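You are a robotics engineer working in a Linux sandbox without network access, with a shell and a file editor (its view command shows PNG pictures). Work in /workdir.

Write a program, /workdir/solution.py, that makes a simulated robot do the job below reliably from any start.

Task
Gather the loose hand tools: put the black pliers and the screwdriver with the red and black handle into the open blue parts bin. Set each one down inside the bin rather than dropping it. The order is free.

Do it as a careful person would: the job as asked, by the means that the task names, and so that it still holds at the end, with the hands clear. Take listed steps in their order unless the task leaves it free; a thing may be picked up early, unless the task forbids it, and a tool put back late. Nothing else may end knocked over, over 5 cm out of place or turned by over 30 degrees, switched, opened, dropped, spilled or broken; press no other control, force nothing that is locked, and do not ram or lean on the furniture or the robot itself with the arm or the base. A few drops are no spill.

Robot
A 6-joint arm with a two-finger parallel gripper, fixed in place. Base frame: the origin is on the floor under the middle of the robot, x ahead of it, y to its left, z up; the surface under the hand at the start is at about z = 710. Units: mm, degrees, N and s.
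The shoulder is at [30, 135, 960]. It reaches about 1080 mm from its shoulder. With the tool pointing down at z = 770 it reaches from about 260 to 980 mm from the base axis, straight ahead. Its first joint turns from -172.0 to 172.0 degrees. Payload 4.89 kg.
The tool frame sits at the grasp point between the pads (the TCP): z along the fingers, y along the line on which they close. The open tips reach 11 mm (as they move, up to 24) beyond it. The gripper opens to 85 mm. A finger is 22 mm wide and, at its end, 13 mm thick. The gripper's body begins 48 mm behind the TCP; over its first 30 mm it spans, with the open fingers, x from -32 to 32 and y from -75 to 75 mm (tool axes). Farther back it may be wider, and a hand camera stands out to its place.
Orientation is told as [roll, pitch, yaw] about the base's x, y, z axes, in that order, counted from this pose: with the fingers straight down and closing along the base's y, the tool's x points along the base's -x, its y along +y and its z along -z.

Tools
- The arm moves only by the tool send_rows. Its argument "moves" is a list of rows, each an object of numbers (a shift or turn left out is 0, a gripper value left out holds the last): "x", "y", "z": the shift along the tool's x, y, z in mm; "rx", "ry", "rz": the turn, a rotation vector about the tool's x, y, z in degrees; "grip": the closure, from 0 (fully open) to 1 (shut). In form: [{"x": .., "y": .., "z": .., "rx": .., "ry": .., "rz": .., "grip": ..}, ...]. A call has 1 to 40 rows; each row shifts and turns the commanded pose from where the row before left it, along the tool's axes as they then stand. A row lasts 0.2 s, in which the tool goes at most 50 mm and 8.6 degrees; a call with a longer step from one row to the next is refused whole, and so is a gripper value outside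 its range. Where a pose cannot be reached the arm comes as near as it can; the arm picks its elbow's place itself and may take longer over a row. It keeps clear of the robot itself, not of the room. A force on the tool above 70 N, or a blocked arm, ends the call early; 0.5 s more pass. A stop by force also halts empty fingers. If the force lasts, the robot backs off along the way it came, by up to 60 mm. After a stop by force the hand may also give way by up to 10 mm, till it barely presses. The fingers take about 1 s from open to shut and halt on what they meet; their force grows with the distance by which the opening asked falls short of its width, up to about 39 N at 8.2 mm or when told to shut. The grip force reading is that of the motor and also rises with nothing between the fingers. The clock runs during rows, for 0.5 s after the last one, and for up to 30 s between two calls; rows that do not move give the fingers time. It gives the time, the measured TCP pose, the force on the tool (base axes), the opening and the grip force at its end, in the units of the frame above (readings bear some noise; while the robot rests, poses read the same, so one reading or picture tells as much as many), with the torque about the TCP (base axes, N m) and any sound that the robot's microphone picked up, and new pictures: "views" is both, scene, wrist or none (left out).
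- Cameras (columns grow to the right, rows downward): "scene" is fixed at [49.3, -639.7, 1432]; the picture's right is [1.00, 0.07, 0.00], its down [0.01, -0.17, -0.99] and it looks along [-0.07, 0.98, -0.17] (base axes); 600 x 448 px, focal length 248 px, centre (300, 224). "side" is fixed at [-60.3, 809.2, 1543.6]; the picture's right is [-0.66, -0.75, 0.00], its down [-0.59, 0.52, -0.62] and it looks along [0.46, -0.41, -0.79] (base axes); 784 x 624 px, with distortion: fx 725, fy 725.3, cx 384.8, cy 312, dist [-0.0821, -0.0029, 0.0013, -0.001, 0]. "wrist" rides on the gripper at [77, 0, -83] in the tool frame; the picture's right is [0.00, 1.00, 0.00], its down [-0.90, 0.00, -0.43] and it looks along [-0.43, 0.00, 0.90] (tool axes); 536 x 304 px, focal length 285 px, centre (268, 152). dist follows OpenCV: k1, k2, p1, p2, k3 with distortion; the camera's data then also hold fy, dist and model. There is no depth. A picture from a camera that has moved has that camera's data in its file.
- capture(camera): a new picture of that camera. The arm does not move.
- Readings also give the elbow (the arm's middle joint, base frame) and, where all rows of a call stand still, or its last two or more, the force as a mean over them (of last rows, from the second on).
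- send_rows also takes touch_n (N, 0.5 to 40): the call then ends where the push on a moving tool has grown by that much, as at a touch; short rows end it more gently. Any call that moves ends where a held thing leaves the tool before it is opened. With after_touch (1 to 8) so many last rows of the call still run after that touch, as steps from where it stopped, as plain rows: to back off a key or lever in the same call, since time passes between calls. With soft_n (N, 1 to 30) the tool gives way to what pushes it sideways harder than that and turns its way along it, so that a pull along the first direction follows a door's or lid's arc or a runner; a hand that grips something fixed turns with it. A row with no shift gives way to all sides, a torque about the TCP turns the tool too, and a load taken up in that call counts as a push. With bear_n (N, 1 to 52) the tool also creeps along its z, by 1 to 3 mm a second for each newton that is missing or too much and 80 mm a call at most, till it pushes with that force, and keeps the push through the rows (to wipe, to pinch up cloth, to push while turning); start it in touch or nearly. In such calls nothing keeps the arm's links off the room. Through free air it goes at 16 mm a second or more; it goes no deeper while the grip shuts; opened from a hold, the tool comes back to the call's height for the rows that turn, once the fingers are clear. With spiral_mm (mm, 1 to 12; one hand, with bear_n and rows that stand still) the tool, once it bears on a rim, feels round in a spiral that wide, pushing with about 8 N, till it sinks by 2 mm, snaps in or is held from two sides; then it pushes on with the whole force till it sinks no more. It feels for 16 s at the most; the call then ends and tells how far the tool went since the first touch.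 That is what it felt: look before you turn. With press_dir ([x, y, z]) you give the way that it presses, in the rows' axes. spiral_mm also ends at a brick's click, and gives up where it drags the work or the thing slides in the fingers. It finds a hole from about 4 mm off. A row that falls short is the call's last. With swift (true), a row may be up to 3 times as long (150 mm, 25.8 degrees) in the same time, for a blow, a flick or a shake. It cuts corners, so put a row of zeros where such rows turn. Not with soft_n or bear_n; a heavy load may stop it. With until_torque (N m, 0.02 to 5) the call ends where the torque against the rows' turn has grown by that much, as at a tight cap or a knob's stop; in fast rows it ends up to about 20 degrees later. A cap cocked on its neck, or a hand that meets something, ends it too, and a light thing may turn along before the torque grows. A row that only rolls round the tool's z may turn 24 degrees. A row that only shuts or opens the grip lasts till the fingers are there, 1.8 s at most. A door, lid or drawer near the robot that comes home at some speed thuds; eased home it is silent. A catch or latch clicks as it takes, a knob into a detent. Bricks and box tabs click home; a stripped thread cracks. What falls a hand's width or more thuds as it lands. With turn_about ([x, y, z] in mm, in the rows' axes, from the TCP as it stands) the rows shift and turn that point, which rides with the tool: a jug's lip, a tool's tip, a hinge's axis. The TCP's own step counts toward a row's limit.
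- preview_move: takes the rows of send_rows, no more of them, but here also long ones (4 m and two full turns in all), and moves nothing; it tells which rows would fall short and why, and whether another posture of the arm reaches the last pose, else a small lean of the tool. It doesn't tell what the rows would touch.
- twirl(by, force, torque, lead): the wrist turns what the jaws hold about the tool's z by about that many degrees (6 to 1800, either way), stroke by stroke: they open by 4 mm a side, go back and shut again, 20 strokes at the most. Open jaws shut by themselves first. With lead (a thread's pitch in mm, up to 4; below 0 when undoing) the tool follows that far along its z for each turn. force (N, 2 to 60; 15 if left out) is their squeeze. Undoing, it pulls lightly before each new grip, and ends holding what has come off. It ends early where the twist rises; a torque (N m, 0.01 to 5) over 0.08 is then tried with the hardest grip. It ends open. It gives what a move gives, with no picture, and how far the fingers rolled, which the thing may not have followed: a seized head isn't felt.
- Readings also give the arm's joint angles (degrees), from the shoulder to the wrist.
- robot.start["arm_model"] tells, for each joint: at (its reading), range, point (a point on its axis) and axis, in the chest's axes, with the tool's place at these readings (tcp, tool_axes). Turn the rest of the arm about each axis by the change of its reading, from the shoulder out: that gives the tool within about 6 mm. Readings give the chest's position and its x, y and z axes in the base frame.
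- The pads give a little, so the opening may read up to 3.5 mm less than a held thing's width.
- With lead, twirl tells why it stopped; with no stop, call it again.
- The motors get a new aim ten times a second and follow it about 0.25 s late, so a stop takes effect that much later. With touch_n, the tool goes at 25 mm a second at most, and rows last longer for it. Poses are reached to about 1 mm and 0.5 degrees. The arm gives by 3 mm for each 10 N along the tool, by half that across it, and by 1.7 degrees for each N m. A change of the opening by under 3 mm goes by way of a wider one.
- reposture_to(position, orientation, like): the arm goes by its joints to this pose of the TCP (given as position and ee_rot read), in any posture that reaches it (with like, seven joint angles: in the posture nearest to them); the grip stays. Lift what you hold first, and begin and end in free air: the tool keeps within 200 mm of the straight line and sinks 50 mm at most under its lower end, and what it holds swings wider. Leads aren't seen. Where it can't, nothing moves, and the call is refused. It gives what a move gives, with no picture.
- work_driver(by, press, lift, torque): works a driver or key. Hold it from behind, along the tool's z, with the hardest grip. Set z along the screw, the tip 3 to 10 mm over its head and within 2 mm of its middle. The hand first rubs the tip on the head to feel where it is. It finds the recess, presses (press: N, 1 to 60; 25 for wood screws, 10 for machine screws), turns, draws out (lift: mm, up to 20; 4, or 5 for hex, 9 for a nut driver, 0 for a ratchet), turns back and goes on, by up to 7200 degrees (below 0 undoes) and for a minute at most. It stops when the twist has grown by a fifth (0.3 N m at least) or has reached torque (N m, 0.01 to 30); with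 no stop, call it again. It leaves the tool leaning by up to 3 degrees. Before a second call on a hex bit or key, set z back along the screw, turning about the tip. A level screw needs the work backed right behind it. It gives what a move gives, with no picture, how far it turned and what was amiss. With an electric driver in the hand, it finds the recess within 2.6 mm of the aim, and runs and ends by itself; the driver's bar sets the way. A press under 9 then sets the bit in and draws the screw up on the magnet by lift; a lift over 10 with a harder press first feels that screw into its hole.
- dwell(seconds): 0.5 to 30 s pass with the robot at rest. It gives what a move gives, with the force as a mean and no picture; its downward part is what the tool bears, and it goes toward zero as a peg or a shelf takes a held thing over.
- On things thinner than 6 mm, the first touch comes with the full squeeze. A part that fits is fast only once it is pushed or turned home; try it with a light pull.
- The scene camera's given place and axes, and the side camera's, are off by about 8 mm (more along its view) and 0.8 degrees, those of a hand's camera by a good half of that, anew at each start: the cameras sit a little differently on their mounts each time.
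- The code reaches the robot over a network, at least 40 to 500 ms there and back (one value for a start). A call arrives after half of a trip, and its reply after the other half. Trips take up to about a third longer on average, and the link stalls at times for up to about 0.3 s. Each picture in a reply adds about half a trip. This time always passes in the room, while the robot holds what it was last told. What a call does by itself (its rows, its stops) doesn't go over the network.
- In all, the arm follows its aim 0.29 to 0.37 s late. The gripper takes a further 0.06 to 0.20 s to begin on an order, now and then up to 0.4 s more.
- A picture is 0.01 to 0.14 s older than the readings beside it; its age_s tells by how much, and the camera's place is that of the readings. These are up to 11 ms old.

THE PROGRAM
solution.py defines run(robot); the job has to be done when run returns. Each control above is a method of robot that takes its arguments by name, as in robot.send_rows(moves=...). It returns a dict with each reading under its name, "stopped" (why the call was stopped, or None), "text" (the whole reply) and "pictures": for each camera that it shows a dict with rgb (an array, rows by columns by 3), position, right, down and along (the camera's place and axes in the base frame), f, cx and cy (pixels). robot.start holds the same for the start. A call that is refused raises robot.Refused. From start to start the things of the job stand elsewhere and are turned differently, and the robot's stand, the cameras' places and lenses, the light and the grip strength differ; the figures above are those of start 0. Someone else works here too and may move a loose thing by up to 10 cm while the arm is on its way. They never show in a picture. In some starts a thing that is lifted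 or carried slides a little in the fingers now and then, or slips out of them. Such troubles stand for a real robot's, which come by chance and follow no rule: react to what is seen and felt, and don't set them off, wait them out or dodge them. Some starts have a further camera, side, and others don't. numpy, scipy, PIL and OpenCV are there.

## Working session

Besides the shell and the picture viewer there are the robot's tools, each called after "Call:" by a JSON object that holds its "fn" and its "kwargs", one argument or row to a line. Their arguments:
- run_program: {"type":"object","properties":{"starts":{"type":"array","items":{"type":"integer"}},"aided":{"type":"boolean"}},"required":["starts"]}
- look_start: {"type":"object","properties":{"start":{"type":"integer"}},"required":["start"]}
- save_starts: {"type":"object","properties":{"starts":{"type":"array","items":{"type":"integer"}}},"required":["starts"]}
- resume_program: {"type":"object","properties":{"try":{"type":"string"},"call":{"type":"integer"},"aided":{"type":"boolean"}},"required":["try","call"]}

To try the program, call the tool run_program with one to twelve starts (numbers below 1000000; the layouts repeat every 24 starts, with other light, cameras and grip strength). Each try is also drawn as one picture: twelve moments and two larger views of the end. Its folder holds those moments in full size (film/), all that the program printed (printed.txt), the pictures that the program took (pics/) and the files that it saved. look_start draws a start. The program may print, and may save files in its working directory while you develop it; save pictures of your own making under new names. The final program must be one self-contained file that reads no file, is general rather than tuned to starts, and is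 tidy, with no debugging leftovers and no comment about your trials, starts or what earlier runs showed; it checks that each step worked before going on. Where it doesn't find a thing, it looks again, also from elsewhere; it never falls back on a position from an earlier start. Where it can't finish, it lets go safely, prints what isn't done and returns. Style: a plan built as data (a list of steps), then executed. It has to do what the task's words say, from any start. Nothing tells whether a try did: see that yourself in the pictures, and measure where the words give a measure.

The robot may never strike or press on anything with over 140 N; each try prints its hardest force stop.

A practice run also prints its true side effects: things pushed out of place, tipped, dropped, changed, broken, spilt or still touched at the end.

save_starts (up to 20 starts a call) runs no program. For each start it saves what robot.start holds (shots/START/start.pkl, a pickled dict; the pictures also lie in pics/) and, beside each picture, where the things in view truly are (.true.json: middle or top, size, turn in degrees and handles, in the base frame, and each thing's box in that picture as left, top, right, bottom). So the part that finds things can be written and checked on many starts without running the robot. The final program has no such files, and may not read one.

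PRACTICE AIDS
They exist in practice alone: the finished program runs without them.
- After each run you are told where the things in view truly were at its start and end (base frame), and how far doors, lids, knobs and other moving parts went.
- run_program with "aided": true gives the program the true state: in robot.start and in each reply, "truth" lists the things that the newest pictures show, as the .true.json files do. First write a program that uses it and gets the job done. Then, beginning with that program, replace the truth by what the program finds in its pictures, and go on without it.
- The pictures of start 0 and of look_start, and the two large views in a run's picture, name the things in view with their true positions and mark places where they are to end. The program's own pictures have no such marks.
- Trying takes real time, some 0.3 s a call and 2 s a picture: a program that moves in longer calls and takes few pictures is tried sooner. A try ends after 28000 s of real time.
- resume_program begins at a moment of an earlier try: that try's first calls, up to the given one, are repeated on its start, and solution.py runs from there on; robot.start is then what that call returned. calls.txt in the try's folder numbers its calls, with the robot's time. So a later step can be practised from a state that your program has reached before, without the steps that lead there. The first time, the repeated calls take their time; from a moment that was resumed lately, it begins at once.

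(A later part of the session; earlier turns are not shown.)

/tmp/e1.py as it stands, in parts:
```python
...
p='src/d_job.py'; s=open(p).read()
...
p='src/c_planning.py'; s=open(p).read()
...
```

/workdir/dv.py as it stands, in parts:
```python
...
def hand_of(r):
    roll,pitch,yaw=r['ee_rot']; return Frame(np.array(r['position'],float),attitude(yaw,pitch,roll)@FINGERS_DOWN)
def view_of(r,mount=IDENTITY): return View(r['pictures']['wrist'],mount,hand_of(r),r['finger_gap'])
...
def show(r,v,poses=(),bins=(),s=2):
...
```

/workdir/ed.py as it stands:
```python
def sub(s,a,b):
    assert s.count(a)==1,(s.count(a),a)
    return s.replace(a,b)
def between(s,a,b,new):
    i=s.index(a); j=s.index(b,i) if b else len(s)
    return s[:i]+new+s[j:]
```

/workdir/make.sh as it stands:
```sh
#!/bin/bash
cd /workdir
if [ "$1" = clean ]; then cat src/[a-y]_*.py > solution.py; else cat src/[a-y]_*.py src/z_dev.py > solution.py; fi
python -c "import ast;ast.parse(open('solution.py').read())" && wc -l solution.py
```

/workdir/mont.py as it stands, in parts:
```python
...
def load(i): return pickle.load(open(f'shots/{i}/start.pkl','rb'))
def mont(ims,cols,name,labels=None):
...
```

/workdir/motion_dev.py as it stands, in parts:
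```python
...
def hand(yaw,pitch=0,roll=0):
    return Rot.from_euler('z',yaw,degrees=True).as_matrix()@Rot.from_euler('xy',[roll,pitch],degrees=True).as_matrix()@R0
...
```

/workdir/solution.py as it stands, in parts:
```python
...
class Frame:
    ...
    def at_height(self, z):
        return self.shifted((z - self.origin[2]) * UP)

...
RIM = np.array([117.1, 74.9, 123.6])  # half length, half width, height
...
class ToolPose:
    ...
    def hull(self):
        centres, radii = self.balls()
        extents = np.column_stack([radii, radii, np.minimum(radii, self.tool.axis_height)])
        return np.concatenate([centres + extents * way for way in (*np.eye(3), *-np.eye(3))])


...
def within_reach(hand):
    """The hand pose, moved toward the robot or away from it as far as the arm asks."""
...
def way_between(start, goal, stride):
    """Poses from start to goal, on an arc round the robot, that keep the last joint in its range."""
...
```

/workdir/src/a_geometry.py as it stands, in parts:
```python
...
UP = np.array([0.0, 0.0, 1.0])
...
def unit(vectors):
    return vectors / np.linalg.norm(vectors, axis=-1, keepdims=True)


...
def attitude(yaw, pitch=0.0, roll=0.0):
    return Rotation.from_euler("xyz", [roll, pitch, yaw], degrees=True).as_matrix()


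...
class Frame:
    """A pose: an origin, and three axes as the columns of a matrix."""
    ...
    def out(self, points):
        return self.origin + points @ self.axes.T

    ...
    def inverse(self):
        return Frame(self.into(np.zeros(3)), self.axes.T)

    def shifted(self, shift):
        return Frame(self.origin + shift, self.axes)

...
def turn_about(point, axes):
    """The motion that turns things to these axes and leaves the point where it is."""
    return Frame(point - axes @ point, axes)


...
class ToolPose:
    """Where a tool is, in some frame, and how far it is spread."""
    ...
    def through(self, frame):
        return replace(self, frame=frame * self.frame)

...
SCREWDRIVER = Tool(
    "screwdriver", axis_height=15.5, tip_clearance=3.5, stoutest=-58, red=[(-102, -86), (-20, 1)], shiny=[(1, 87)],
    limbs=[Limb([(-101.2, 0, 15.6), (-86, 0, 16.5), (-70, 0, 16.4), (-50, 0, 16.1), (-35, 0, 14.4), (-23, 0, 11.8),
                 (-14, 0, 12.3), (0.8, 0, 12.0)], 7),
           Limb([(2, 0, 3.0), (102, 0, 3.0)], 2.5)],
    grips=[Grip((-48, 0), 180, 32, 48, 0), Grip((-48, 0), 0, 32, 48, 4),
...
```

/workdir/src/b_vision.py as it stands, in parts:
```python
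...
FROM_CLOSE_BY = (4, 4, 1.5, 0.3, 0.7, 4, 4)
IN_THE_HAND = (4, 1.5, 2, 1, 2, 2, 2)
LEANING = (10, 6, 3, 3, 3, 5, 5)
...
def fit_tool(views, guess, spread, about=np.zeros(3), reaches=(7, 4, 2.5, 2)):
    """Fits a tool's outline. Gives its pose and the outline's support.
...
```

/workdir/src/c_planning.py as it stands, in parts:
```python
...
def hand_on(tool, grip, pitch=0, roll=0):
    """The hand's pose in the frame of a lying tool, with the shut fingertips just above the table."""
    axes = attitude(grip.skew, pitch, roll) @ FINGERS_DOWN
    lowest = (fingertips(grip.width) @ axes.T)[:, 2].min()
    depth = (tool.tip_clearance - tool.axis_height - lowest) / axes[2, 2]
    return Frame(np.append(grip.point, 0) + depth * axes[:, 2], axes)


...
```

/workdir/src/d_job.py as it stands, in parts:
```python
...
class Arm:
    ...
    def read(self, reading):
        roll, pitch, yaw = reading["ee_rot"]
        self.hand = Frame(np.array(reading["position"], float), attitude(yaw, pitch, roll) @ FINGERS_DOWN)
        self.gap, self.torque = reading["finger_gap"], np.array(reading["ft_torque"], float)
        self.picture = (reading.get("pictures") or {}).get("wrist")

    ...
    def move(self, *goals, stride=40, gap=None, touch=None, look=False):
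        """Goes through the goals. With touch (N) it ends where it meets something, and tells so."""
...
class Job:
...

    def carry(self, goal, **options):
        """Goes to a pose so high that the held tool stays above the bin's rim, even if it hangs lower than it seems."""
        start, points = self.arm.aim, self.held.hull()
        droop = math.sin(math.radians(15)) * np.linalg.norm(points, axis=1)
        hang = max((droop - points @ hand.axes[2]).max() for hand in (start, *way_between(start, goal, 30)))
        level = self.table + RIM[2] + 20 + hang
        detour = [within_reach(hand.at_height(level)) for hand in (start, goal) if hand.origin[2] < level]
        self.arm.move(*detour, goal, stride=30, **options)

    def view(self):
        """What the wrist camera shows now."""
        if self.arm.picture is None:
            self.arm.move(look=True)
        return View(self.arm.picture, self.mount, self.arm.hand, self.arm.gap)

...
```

```bash
cd /workdir && cat > t23.py <<'EOF'
from dv import *
H=pickle.load(open('held.pkl','rb'))
S=[o for o in H if o['tool']=='screwdriver' and o['t'].get('handles')]
def tpose(o):
    t=o['t']; c=np.array(t['centre'],float); x=unit(c-np.array(t['handles'][0],float)); y=unit(np.cross(UP,x))
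    return ToolPose(SCREWDRIVER,Frame(c,np.column_stack([x,y,np.cross(x,y)])))
def rel_pitch(p,h): return np.degrees(np.arcsin((p.frame.axes[:,0]@h.axes[:,2])))
if __name__=='__main__':
    print(len(S))
    ims=[];lab=[]
    for run,k in [('029_start100',55),('029_start101',63),('030_start107',42),('030_start108',45),('030_start109',46),('030_start110',40),('030_start110',42),('030_start110',49),('030_start111',42)]:
        o=next(o for o in S if o['run']==run and o['k']==k); v=view_of(o['r'],Frame(*o['m'])); p=tpose(o)
        ims.append(show(o['r'],v,[p],s=1)); lab.append(f"{run[-3:]}:{k} {rel_pitch(p,v.hand):.0f}")
    mont(ims,3,'v/m.png',lab)
EOF
python t23.py
```

```text
324
```

View /workdir/v/m.png

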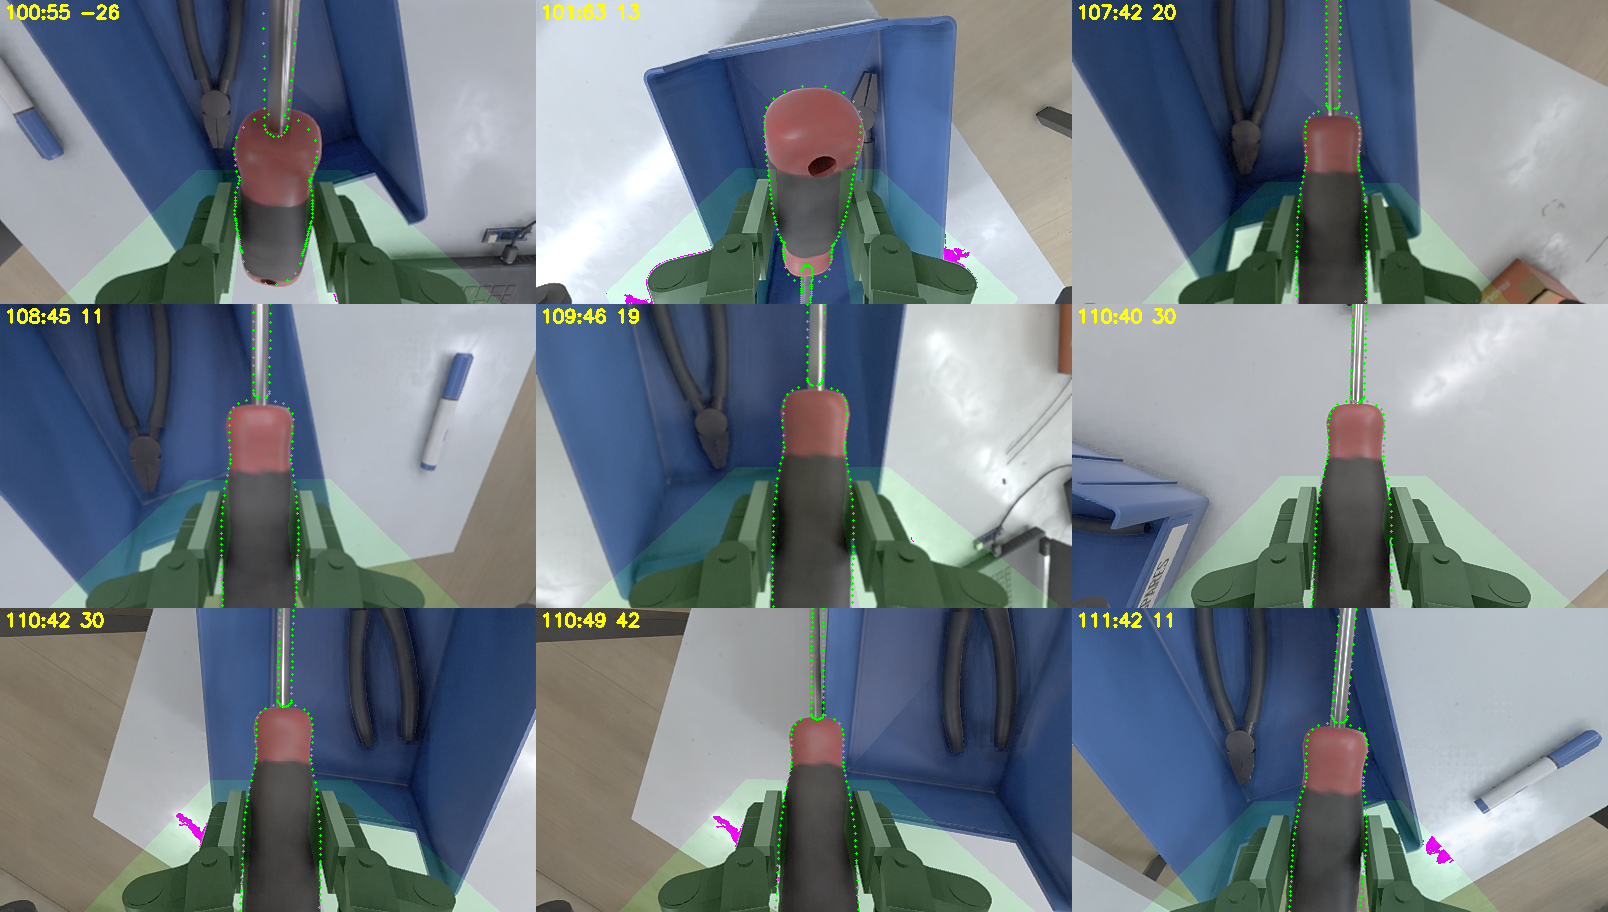

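```bash
cd /workdir && cat > t24.py <<'EOF'
from t23 import *
import sys
from multiprocessing import Pool
def prep(o):
    v=view_of(o['r'],Frame(*o['m'])); p=tpose(o); h=v.hand
    rel=p.through(h.inverse()).frame
    # where the finger axis passes the tool's axis
    s=-rel.origin[0]/rel.axes[0,0]; g=min(SCREWDRIVER.grips,key=lambda g:abs(g.point[0]-s)+100*((g.skew==180)!=(rel.axes[0,0]>0)))
    return v,p,g,s,rel.out(np.array([s,0,0]))[2]
def measure(v,g,spread,stop,pen,pitches,p0=0,reaches=(7,4,2.5,2)):
    pinch=np.append(g.point,0); fits=[]; held=ToolPose(SCREWDRIVER,hand_on(SCREWDRIVER,g).inverse())
    for pitch in pitches:
        sw=held.frame*turn_about(pinch,attitude(0,pitch))
        pose,sup=fit_tool([v],replace(held,frame=v.hand*sw),spread,pinch,reaches)
        fits.append((sup-pen*abs(pitch),pose))
        if sup>stop: break
    return max(fits,key=lambda f:f[0])
P7=(0,12,-12,25,-25,40,-40)
VAR={'now':((4,1.5,2,1,2,2,2),.75,.003,P7),
     'all':((4,1.5,2,1,2,2,2),2,.002,P7),
     'p10':((4,1.5,2,1,10,2,2),.75,.003,P7),
     'p10z1':((4,1.5,1,1,10,2,2),.75,.003,P7),
     'p10z1all':((4,1.5,1,1,10,2,2),2,.002,P7),
     'p20z.5':((4,1.5,.5,1,20,2,2),.85,.002,P7)}
def job(i):
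    o=S[i]; v,p,g,s,zp=prep(o); tp=rel_pitch(p,v.hand); tip=p.frame.out(np.array([102.,0,0]))
    r={}
    for n,a in VAR.items():
        m,q=measure(v,g,*a); r[n]=(m,rel_pitch(q,v.hand),(q.frame.out(np.array([102.,0,0]))-tip)@v.hand.axes[:,2])
    return i,g.skew,s,zp,tp,r
if __name__=='__main__':
    idx=[i for i,o in enumerate(S) if 'look_at' not in o['tag'] and abs(rel_pitch(tpose(o),hand_of(o['r'])))<45 and (i%3==0 or abs(rel_pitch(tpose(o),hand_of(o['r'])))>9)]
    R=Pool(2).map(job,idx); pickle.dump(R,open('t24.pkl','wb'))
    print(len(R),'pinch depth',np.percentile([r[3] for r in R],[5,25,50,75,95]))
    for sk in (180,0):
      for lo,hi in ((-45,-9),(-9,9),(9,45)):
        Q=[r for r in R if r[1]==sk and lo<=r[4]<hi]
        if not Q: continue
        print('skew',sk,'pitch',lo,hi,len(Q))
        for n in VAR: print('   %-9s'%n,'pitch err',np.percentile([r[5][n][1]-r[4] for r in Q],[0,10,50,90,100]),'tip err',np.percentile([r[5][n][2] for r in Q],[0,10,50,90,100]))
EOF
time python t24.py
```

```text
Still running in the background as job /tmp/bash_jobs.1000/457a750f0b73 (pid 1803).
```

```bash
cat /tmp/bash_jobs.1000/457a750f0b73/stdout /tmp/bash_jobs.1000/457a750f0b73/stderr
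```

```text
152 pinch depth [ 9.9 11.8 14.4 17.5 26.3]
skew 180 pitch -45 -9 47
   now       pitch err [-6.5 -2.9  1.8 27.2 46.5] tip err [-23.4 -15.7   1.8  49.8  84.4]
   all       pitch err [-6.5 -2.9  1.  27.4 72.4] tip err [-23.4 -15.7   0.2  54.2 137.7]
   p10       pitch err [-6.7 -2.7  1.2 14.6 72.2] tip err [-22.7 -15.9  -1.1  23.1 136.8]
   p10z1     pitch err [-7.1 -4.5  1.2 22.1 78.8] tip err [-26.7 -20.   -0.   36.6 147.9]
   p10z1all  pitch err [-7.1 -4.2  1.2 22.1 78.8] tip err [-26.7 -19.7  -0.   36.6 147.9]
   p20z.5    pitch err [-8.6 -5.8  1.1 19.  80.4] tip err [-28.1 -25.1  -2.3  30.3 152.3]
skew 180 pitch -9 9 59
   now       pitch err [-9.4 -5.3 -0.6  3.  14.3] tip err [-29.2 -13.2  -4.4   5.2  35.1]
   all       pitch err [-12.3  -1.9   2.5  10.2  17.4] tip err [-38.1 -10.2   4.9  22.   35.1]
   p10       pitch err [-9.8 -5.9 -1.4  1.8 51.6] tip err [-32.6 -17.7  -6.2   2.9 108.6]
   p10z1     pitch err [-10.4  -6.   -1.6   2.4  51.6] tip err [-33.5 -17.7  -5.8   4.3 108.6]
   p10z1all  pitch err [-10.4  -5.9  -0.9   2.4  51.6] tip err [-33.5 -17.7  -5.4   4.2 108.6]
   p20z.5    pitch err [-10.3  -7.3  -2.1   2.5  66.4] tip err [-34.9 -20.   -6.1   5.6 130.7]
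skew 180 pitch 9 45 28
   now       pitch err [-18.6 -16.4  -8.6  -5.4  -0. ] tip err [-46.7 -38.5 -24.4 -13.4  -3.4]
   all       pitch err [-10.4  -7.9   0.1  11.   13.1] tip err [-30.3 -23.9  -5.   17.3  24.1]
   p10       pitch err [-12.4  -9.9  -4.    2.9   4.3] tip err [-34.5 -27.5 -11.9   1.1  10.9]
   p10z1     pitch err [-12.   -9.4  -2.1   2.5   8.1] tip err [-35.7 -23.7  -8.7   2.9   8. ]
   p10z1all  pitch err [-11.6  -9.4  -1.5   4.5  10.4] tip err [-34.6 -23.5  -7.4   7.   12.2]
   p20z.5    pitch err [-12.   -9.    0.1   4.3  11.7] tip err [-35.4 -22.3  -5.4   6.2  14. ]
skew 0 pitch -45 -9 4
   now       pitch err [4.4 4.7 5.8 7.7 8.5] tip err [11.6 12.4 14.9 19.7 21.6]
   all       pitch err [-3.9 -2.9  1.3  4.   4.4] tip err [-13.4 -10.3   1.9  10.2  11.6]
   p10       pitch err [0.1 0.1 1.5 2.8 2.9] tip err [-2.2 -2.   2.2  7.3  7.9]
   p10z1     pitch err [-0.1 -0.   0.7  2.6  3.2] tip err [-2.9 -2.8 -0.4  6.5  8.6]
   p10z1all  pitch err [-0.1 -0.   0.7  2.3  2.7] tip err [-2.9 -2.8 -0.4  5.6  7.3]
   p20z.5    pitch err [-1.1 -1.  -0.4  2.   2.9] tip err [-6.1 -5.7 -3.8  4.8  8. ]
skew 0 pitch -9 9 10
   now       pitch err [-3.8 -3.7  1.3  2.1  2.4] tip err [-13.1 -12.3   3.1   4.    6.1]
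   all       pitch err [-9.9 -4.   1.3  2.1  2.4] tip err [-30.  -11.2   3.1   4.    6.1]
   p10       pitch err [-3.5 -3.3  1.9  3.4  3.7] tip err [-11.5  -9.2   3.9   8.    8.6]
   p10z1     pitch err [-3.5 -3.1  1.9  3.8  7.6] tip err [-11.6  -8.9   4.    8.8   9.3]
   p10z1all  pitch err [-3.5 -3.1  1.9  3.8  7.6] tip err [-11.6  -8.9   4.    8.8   9.3]
   p20z.5    pitch err [-12.   -4.3   1.7   3.    3.5] tip err [-38.4 -14.3   4.    7.9   8.9]
skew 0 pitch 9 45 4
   now       pitch err [-6.3 -5.8 -0.9  3.   3. ] tip err [-18.3 -17.   -3.9   7.2   7.6]
   all       pitch err [-12.7 -10.3  -0.9   3.    3. ] tip err [-37.8 -30.7  -3.9   7.2   7.6]
   p10       pitch err [-6.1 -5.6 -0.5  4.1  4.4] tip err [-17.7 -16.4  -2.6  10.5  11.6]
   p10z1     pitch err [-6.1 -5.5 -1.2  3.1  3.6] tip err [-17.7 -16.4  -4.7   6.7   7.9]
   p10z1all  pitch err [-6.1 -5.5 -0.4  3.7  3.8] tip err [-17.7 -16.4  -2.4   8.6   8.6]
   p20z.5    pitch err [-6.  -5.5 -0.4  4.2  4.4] tip err [-17.7 -16.4  -3.    9.3  10.1]

real	10m3.914s
user	19m26.623s
sys	0m1.199s
```

```bash
cd /workdir && cat > t25.py <<'EOF'
from t23 import *
from multiprocessing import Pool
P7=(0,12,-12,25,-25,40,-40)
P5=(0,18,-18,36,-36)
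VAR={'now':((4,1.5,2,1,2,2,2),.75,.003,P7),
     'p10':((4,1.5,2,1,10,2,2),.75,.003,P7),
     'p10z1.3':((4,1.5,1.3,1,10,2,2),.75,.004,P7),
     'p8z1.3P5':((4,1.5,1.3,1,8,2,2),.85,.005,P5)}
def measure(v,held,pinch,spread,stop,pen,pitches,reaches=(7,4,2.5,2)):
    fits=[]
    for pitch in pitches:
        sw=held.frame*turn_about(pinch,attitude(0,pitch))
        pose,sup=fit_tool([v],replace(held,frame=v.hand*sw),spread,pinch,reaches)
        fits.append((sup-pen*abs(pitch),pose))
        if sup>stop: break
    return max(fits,key=lambda f:f[0])
def job(i):
    o=S[i]; rng=np.random.default_rng(i); v=view_of(o['r'],Frame(*o['m'])); p=tpose(o); rel=p.through(v.hand.inverse())
    s=(np.array([0,0,12.])-rel.frame.origin)@rel.frame.axes[:,0]; pinch=np.array([s,0,0])
    tp=rel_pitch(p,v.hand); d=0 if i%2 else np.clip(tp+rng.uniform(-12,12),-25,35)
    held=replace(rel,frame=(rel.frame*turn_about(pinch,attitude(0,-d))).shifted(np.array([rng.uniform(-3,3),0,-rng.uniform(0,4)*(d!=0)])))
    tip=p.frame.out(np.array([102.,0,0])); r={}
    for n,a in VAR.items():
        m,q=measure(v,held,pinch,*a); r[n]=(m,rel_pitch(q,v.hand),(q.frame.out(np.array([102.,0,0]))-tip)@v.hand.axes[:,2])
    return i,rel.frame.axes[0,0]>0,d,tp,r
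if __name__=='__main__':
    idx=[i for i,o in enumerate(S) if 'look_at' not in o['tag'] and abs(rel_pitch(tpose(o),hand_of(o['r'])))<45 and (i%3==0 or abs(rel_pitch(tpose(o),hand_of(o['r'])))>9)]
    R=Pool(2).map(job,idx); pickle.dump(R,open('t25.pkl','wb'))
    for nm,f in (('none',lambda d:d==0),('up',lambda d:d<-6),('small',lambda d:0<abs(d)<=6),('down',lambda d:d>6)):
        Q=[r for r in R if f(r[2])]
        print(nm,len(Q))
        for n in VAR: print('   %-9s'%n,'pitch err',np.percentile([r[4][n][1]-r[3] for r in Q],[0,10,50,90,100]),'tip err',np.percentile([r[4][n][2] for r in Q],[0,10,50,90,100]))
    for r in R:
        if max(abs(x[2]) for x in r[4].values())>35: print(S[r[0]]['run'],S[r[0]]['k'],S[r[0]]['tag'][-12:],r[1],round(r[2]),round(r[3]),{n:np.round(x,2).tolist() for n,x in r[4].items()})
EOF
time timeout 570 python t25.py
```

```text
none 77
   now       pitch err [-13.   -4.1  -0.5   2.8  11.3] tip err [-35.1 -12.9  -3.2   6.8  24. ]
   p10       pitch err [-20.7  -5.7  -0.6   2.5   3.9] tip err [-47.6 -17.6  -4.    3.8  11.9]
   p10z1.3   pitch err [-27.5  -5.8  -1.    2.4   4.1] tip err [-50.3 -16.9  -4.7   4.   12.4]
   p8z1.3P5  pitch err [-28.2  -5.9  -0.7   2.8   4.4] tip err [-68.9 -16.7  -4.2   4.4  12.3]
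up 32
   now       pitch err [-16.5  -1.8   1.    7.4  13.6] tip err [-30.8 -13.4   0.2  16.6  28.9]
   p10       pitch err [-7.9 -2.2  0.1  3.   5.9] tip err [-24.6 -10.4  -4.    7.4  15.5]
   p10z1.3   pitch err [-8.4 -2.   0.2  3.1  6.4] tip err [-26.7  -7.7  -3.5   7.5  16.4]
   p8z1.3P5  pitch err [-7.8 -2.   0.3  3.5  6.4] tip err [-24.6  -7.5  -3.    8.5  16.5]
small 20
   now       pitch err [-5.  -4.   0.5  2.   2.7] tip err [-16.3 -12.2  -1.9   3.    3.5]
   p10       pitch err [-6.9 -4.9 -0.8  1.   2.2] tip err [-21.7 -13.5  -5.9   0.    4.2]
   p10z1.3   pitch err [-7.1 -4.7 -0.4  1.1  2.3] tip err [-22.2 -13.9  -4.3   0.8   4.2]
   p8z1.3P5  pitch err [-9.4 -4.7 -0.5  1.1  2.3] tip err [-27.  -13.8  -4.6   0.8   4.2]
down 23
   now       pitch err [-11.2 -10.6  -6.4   0.2   4.3] tip err [-33.6 -30.8 -17.5  -2.   11.3]
   p10       pitch err [-11.7  -8.7  -5.4   0.6   3.5] tip err [-34.8 -27.  -13.9   1.2   8.8]
   p10z1.3   pitch err [-13.1  -8.5  -4.9   1.    4. ] tip err [-37.6 -25.8 -13.4   4.   11. ]
   p8z1.3P5  pitch err [-13.7  -8.6  -5.3   1.2   2.8] tip err [-39.  -26.  -14.2   4.1   6.5]
013_start50 67 ine_up/carry True 0 6 {'now': [0.5, -6.7, -35.07], 'p10': [0.5, -12.35, -47.62], 'p10z1.3': [0.49, -14.66, -50.33], 'p8z1.3P5': [0.36, -21.87, -68.85]}
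019_start89 47 _in_bin/view True 0 -28 {'now': [0.59, -25.35, 1.19], 'p10': [0.56, -24.92, 3.0], 'p10z1.3': [0.66, -55.59, -41.55], 'p8z1.3P5': [0.6, -23.69, 7.29]}
020_start91 146 ine_up/carry True 0 -18 {'now': [0.61, -30.4, -33.95], 'p10': [0.58, -38.34, -47.11], 'p10z1.3': [0.7, -15.87, 2.18], 'p8z1.3P5': [0.6, -17.76, -1.57]}
030_start107 42 ine_up/carry True 23 20 {'now': [0.87, 8.51, -33.57], 'p10': [0.83, 8.01, -34.78], 'p10z1.3': [0.83, 6.56, -37.63], 'p8z1.3P5': [0.81, 5.95, -39.02]}
real	3m11.001s
user	6m9.552s
sys	0m1.165s
```

```bash
cd /workdir && cat > /tmp/e3.py <<'EOF'
import sys; sys.path.insert(0,'/workdir')
from ed import *
p='src/d_job.py'; s=open(p).read()
s=between(s,'    def carry(self, goal','    def view(self):','''    def carry(self, goal, **options):
        """Goes over a pose, so high that the held tool clears the bin's rim even if it droops, and down to it."""
        start, points = self.arm.aim, self.held.hull()
        droop = math.sin(math.radians(15)) * np.linalg.norm(points, axis=1)
        hang = max((droop - points @ hand.axes[2]).max() for hand in (start, *way_between(start, goal, 30)))
        clear = max(self.table + RIM[2] + 20 + hang, goal.origin[2])
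        level = max(clear, start.origin[2])
        self.arm.move(*(within_reach(hand.at_height(level)) for hand in (start, goal)), stride=30)
        self.arm.move(within_reach(goal.at_height(clear)), goal, stride=15, **options)

''')
open(p,'w').write(s)
p='src/b_vision.py'; s=open(p).read()
s=sub(s,'IN_THE_HAND = (4, 1.5, 2, 1, 2, 2, 2)','IN_THE_HAND = (4, 1.5, 2, 1, 5, 2, 2)')
open(p,'w').write(s)
EOF
python /tmp/e3.py && cat > fault3.py <<'EOF'

# ---- fault injection (development only): the screwdriver hangs tip down, otherwise than planned; it is measured from over the bin on
_Job2=Job
_grasps=grasps
_P={}
def grasps(pose,penalties):
    found=_grasps(pose,penalties)
    if pose.tool in _P:
        want=_P[pose.tool]
        return [replace(g,cost=g.cost+30*(abs(math.degrees(math.asin(g.held.frame.axes[2,0]))-want)>3)) for g in found] and sorted([replace(g,cost=g.cost+30*(abs(math.degrees(math.asin(g.held.frame.axes[2,0]))-want)>3)) for g in found],key=lambda g:g.cost)
    return found
class Job(_Job2):
    def __init__(s,r):
        super().__init__(r); k=int(r.start['pictures']['wrist']['rgb'].sum())%3
        _P[SCREWDRIVER]=(20,25,30)[k]; print('PITCH',_P[SCREWDRIVER])
    def pick_up(s,tool):
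        super().pick_up(tool)
        if tool in _P:
            del _P[tool]; g=s.grasp.grip
            pinch=np.append(g.point,0); level=hand_on(tool,g).inverse()
            s.held=replace(s.held,frame=Frame(s.held.frame.out(pinch)-level.axes@pinch,level.axes))
            s.grasp=replace(s.grasp,held=s.held)
EOF
./make.sh && cat fault3.py >> solution.py && awk 'length>120' src/[a-y]*.py
```

```text
1426 solution.py
```

Call:
{"fn": "run_program", "kwargs": {
  "starts": [106,108,110,111,86,100],
  "aided": true
}}

```text
start 106: the program ran to its end; ended at 221 s after 51 calls; force stops 0; side effects: none; picture: runs/031_start106/film.png
truly, at the start (base frame, mm): black pliers middle [606.0, 676.0, 717.0], turned -120.0 degrees; parts bin top [251.0, 814.0, 714.0], turned -141.0 degrees; cross screwdriver middle [450.0, 715.0, 725.0], turned -123.0 degrees; marker pen middle [127.0, 552.0, 719.0], turned -45.0 degrees
truly, at the end (base frame, mm): black pliers middle [261.0, 836.0, 721.0], turned -71.0 degrees; parts bin top [251.0, 814.0, 714.0], turned -141.0 degrees; cross screwdriver middle [234.0, 813.0, 729.0], turned -65.0 degrees; parts bin middle [251.0, 814.0, 772.0], turned -141.0 degrees; pliers handle middle [281.0, 836.0, 721.0], turned to 0.9 degrees (shut 0.0, open 30.0); marker pen middle [127.0, 552.0, 719.0], turned -45.0 degrees
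truly, parts that move: pliers handle turns from 0 (shut) to 30 (open) degrees: -0 at the start, -0 to 1.3 on the way, 0.9 at the end; black laptop lid turns from 0 (shut) to 105 (open) degrees: 107 at the start, 107 to 107 on the way, 107 at the end; space bar slides from 0 (shut) to 2 (open) mm: -0 at the start, -0 to -0 on the way, -0 at the end; orange box lid turns from 0 (shut) to 120 (open) degrees: 2 at the start, 2 to 2 on the way, 2 at the end
PITCH 30
Done: pliers set down in the bin.
Done: screwdriver set down in the bin.

start 108: the program ran to its end; ended at 312 s after 78 calls; force stops 0; side effects: none; picture: runs/031_start108/film.png
truly, at the start (base frame, mm): black pliers middle [677.0, 676.0, 717.0], turned -120.0 degrees; parts bin top [434.0, 724.0, 714.0], turned -121.0 degrees; cross screwdriver middle [468.0, 345.0, 725.0], turned 74.0 degrees; marker pen middle [198.0, 552.0, 719.0], turned -45.0 degrees; parts bin middle [434.0, 724.0, 772.0], turned -121.0 degrees
truly, at the end (base frame, mm): black pliers middle [429.0, 749.0, 721.0], turned -51.0 degrees; parts bin top [434.0, 724.0, 714.0], turned -121.0 degrees; cross screwdriver middle [411.0, 695.0, 726.0], turned -50.0 degrees; parts bin middle [434.0, 724.0, 772.0], turned -121.0 degrees; pliers handle middle [449.0, 756.0, 721.0], turned to 0.5 degrees (shut 0.0, open 30.0); marker pen middle [198.0, 552.0, 719.0], turned -45.0 degrees
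truly, parts that move: pliers handle turns from 0 (shut) to 30 (open) degrees: -0 at the start, -0 to 0.5 on the way, 0.5 at the end; space bar slides from 0 (shut) to 2 (open) mm: -0 at the start, -0 to -0 on the way, -0 at the end; black laptop lid turns from 0 (shut) to 105 (open) degrees: 107 at the start, 107 to 107 on the way, 107 at the end; orange box lid turns from 0 (shut) to 120 (open) degrees: 2 at the start, 2 to 2 on the way, 2 at the end
PITCH 20
Trying to put the pair of pliers into the bin: it slipped out of the fingers.
Trying to put the screwdriver into the bin: it slipped out of the fingers.
Done: pliers set down in the bin.
Done: screwdriver set down in the bin.

start 110: the program ran to its end; ended at 450 s after 102 calls; force stops 0; side effects: none; picture: runs/031_start110/film.png
truly, at the start (base frame, mm): black pliers middle [642.0, 641.0, 717.0], turned -120.0 degrees; parts bin top [303.0, 732.0, 714.0], turned -16.0 degrees; cross screwdriver middle [408.0, 474.0, 725.0], turned 6.0 degrees; marker pen middle [163.0, 516.0, 719.0], turned -45.0 degrees; parts bin middle [303.0, 732.0, 772.0], turned -16.0 degrees
truly, at the end (base frame, mm): black pliers middle [320.0, 767.0, 721.0], turned 80.0 degrees; parts bin top [310.0, 779.0, 714.0], turned -31.0 degrees; cross screwdriver middle [279.0, 786.0, 729.0], turned 82.0 degrees; parts bin middle [310.0, 779.0, 772.0], turned -31.0 degrees; pliers handle middle [303.0, 777.0, 721.0], turned to 0.0 degrees (shut 0.0, open 30.0); marker pen middle [163.0, 516.0, 719.0], turned -45.0 degrees
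truly, parts that move: pliers handle turns from 0 (shut) to 30 (open) degrees: -0 at the start, -0 to 4 on the way, 0 at the end; orange box lid turns from 0 (shut) to 120 (open) degrees: 2 at the start, 2 to 2 on the way, 2 at the end; black laptop lid turns from 0 (shut) to 105 (open) degrees: 107 at the start, 107 to 107 on the way, 107 at the end; space bar slides from 0 (shut) to 2 (open) mm: -0 at the start, -0 to -0 on the way, -0 at the end
PITCH 30
Trying to put the pair of pliers into the bin: it slipped out of the fingers.
Trying to put the screwdriver into the bin: it is no longer where it was seen.
Trying to put the screwdriver into the bin: it slipped out of the fingers.
Trying to put the screwdriver into the bin: it slipped out of the fingers.
Done: pliers set down in the bin.
Done: screwdriver set down in the bin.

start 111: the program ran to its end; ended at 268 s after 63 calls; force stops 0; side effects: none; picture: runs/031_start111/film.png
truly, at the start (base frame, mm): black pliers middle [642.0, 641.0, 717.0], turned -120.0 degrees; parts bin top [240.0, 776.0, 714.0], turned -73.0 degrees; cross screwdriver middle [314.0, 433.0, 725.0], turned 79.0 degrees; space bar middle [714.0, 411.0, 731.0], slid to -0.0 (shut 0.0, open 2.0); marker pen middle [163.0, 516.0, 719.0], turned -45.0 degrees
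truly, at the end (base frame, mm): black pliers middle [223.0, 792.0, 721.0], turned 1.0 degrees; parts bin top [240.0, 776.0, 714.0], turned -73.0 degrees; cross screwdriver middle [242.0, 750.0, 729.0], turned 1.0 degrees; parts bin middle [240.0, 776.0, 772.0], turned -73.0 degrees; pliers handle middle [230.0, 811.0, 721.0], turned to 0.5 degrees (shut 0.0, open 30.0); marker pen middle [163.0, 516.0, 719.0], turned -45.0 degrees
truly, parts that move: space bar slides from 0 (shut) to 2 (open) mm: -0 at the start, -0 to -0 on the way, -0 at the end; pliers handle turns from 0 (shut) to 30 (open) degrees: -0 at the start, -0 to 1.3 on the way, 0.5 at the end; black laptop lid turns from 0 (shut) to 105 (open) degrees: 107 at the start, 107 to 107 on the way, 107 at the end; orange box lid turns from 0 (shut) to 120 (open) degrees: 2 at the start, 2 to 2 on the way, 2 at the end
PITCH 25
Trying to put the pair of pliers into the bin: it slipped out of the fingers.
Done: pliers set down in the bin.
Done: screwdriver set down in the bin.

start 86: the program ran to its end; ended at 309 s after 73 calls; force stops 0; side effects: none; picture: runs/031_start86/film.png
truly, at the start (base frame, mm): black pliers middle [642.0, 641.0, 717.0], turned -120.0 degrees; parts bin top [303.0, 732.0, 714.0], turned -16.0 degrees; cross screwdriver middle [408.0, 474.0, 725.0], turned 6.0 degrees; marker pen middle [163.0, 516.0, 719.0], turned -45.0 degrees; parts bin middle [303.0, 732.0, 772.0], turned -16.0 degrees
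truly, at the end (base frame, mm): black pliers middle [278.0, 721.0, 721.0], turned 78.0 degrees; parts bin top [303.0, 732.0, 714.0], turned -16.0 degrees; cross screwdriver middle [307.0, 727.0, 727.0], turned 89.0 degrees; parts bin middle [303.0, 732.0, 772.0], turned -16.0 degrees; pliers handle middle [261.0, 732.0, 721.0], turned to 1.4 degrees (shut 0.0, open 30.0); marker pen middle [163.0, 516.0, 719.0], turned -45.0 degrees
truly, parts that move: pliers handle turns from 0 (shut) to 30 (open) degrees: -0 at the start, -0 to 1.5 on the way, 1.4 at the end; orange box lid turns from 0 (shut) to 120 (open) degrees: 2 at the start, 2 to 2 on the way, 2 at the end; black laptop lid turns from 0 (shut) to 105 (open) degrees: 107 at the start, 107 to 107 on the way, 107 at the end; space bar slides from 0 (shut) to 2 (open) mm: -0 at the start, -0 to -0 on the way, -0 at the end
PITCH 25
Trying to put the pair of pliers into the bin: it slipped out of the fingers.
Trying to put the screwdriver into the bin: it slipped out of the fingers.
Done: pliers set down in the bin.
Done: screwdriver set down in the bin.

start 100: the program ran to its end; ended at 246 s after 55 calls; force stops 0; side effects: none; picture: runs/031_start100/film.png
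truly, at the start (base frame, mm): black pliers middle [642.0, 570.0, 717.0], turned -120.0 degrees; cross screwdriver middle [374.0, 265.0, 725.0], turned -39.0 degrees; marker pen middle [163.0, 445.0, 719.0], turned -45.0 degrees; parts bin middle [330.0, 575.0, 772.0], turned 47.0 degrees
truly, at the end (base frame, mm): black pliers middle [324.0, 558.0, 721.0], turned 117.0 degrees; parts bin top [330.0, 575.0, 714.0], turned 47.0 degrees; cross screwdriver middle [352.0, 593.0, 729.0], turned 121.0 degrees; parts bin middle [330.0, 575.0, 772.0], turned 47.0 degrees; pliers handle middle [304.0, 555.0, 721.0], turned to 1.0 degrees (shut 0.0, open 30.0); marker pen middle [163.0, 445.0, 719.0], turned -45.0 degrees
truly, parts that move: pliers handle turns from 0 (shut) to 30 (open) degrees: -0 at the start, -0 to 1.1 on the way, 1 at the end; black laptop lid turns from 0 (shut) to 105 (open) degrees: 107 at the start, 107 to 107 on the way, 107 at the end; orange box lid turns from 0 (shut) to 120 (open) degrees: 2 at the start, 2 to 2 on the way, 2 at the end; space bar slides from 0 (shut) to 2 (open) mm: -0 at the start, -0 to -0 on the way, -0 at the end
PITCH 20
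Trying to put the screwdriver into the bin: it is no longer where it was seen.
Done: pliers set down in the bin.
Done: screwdriver set down in the bin.
```

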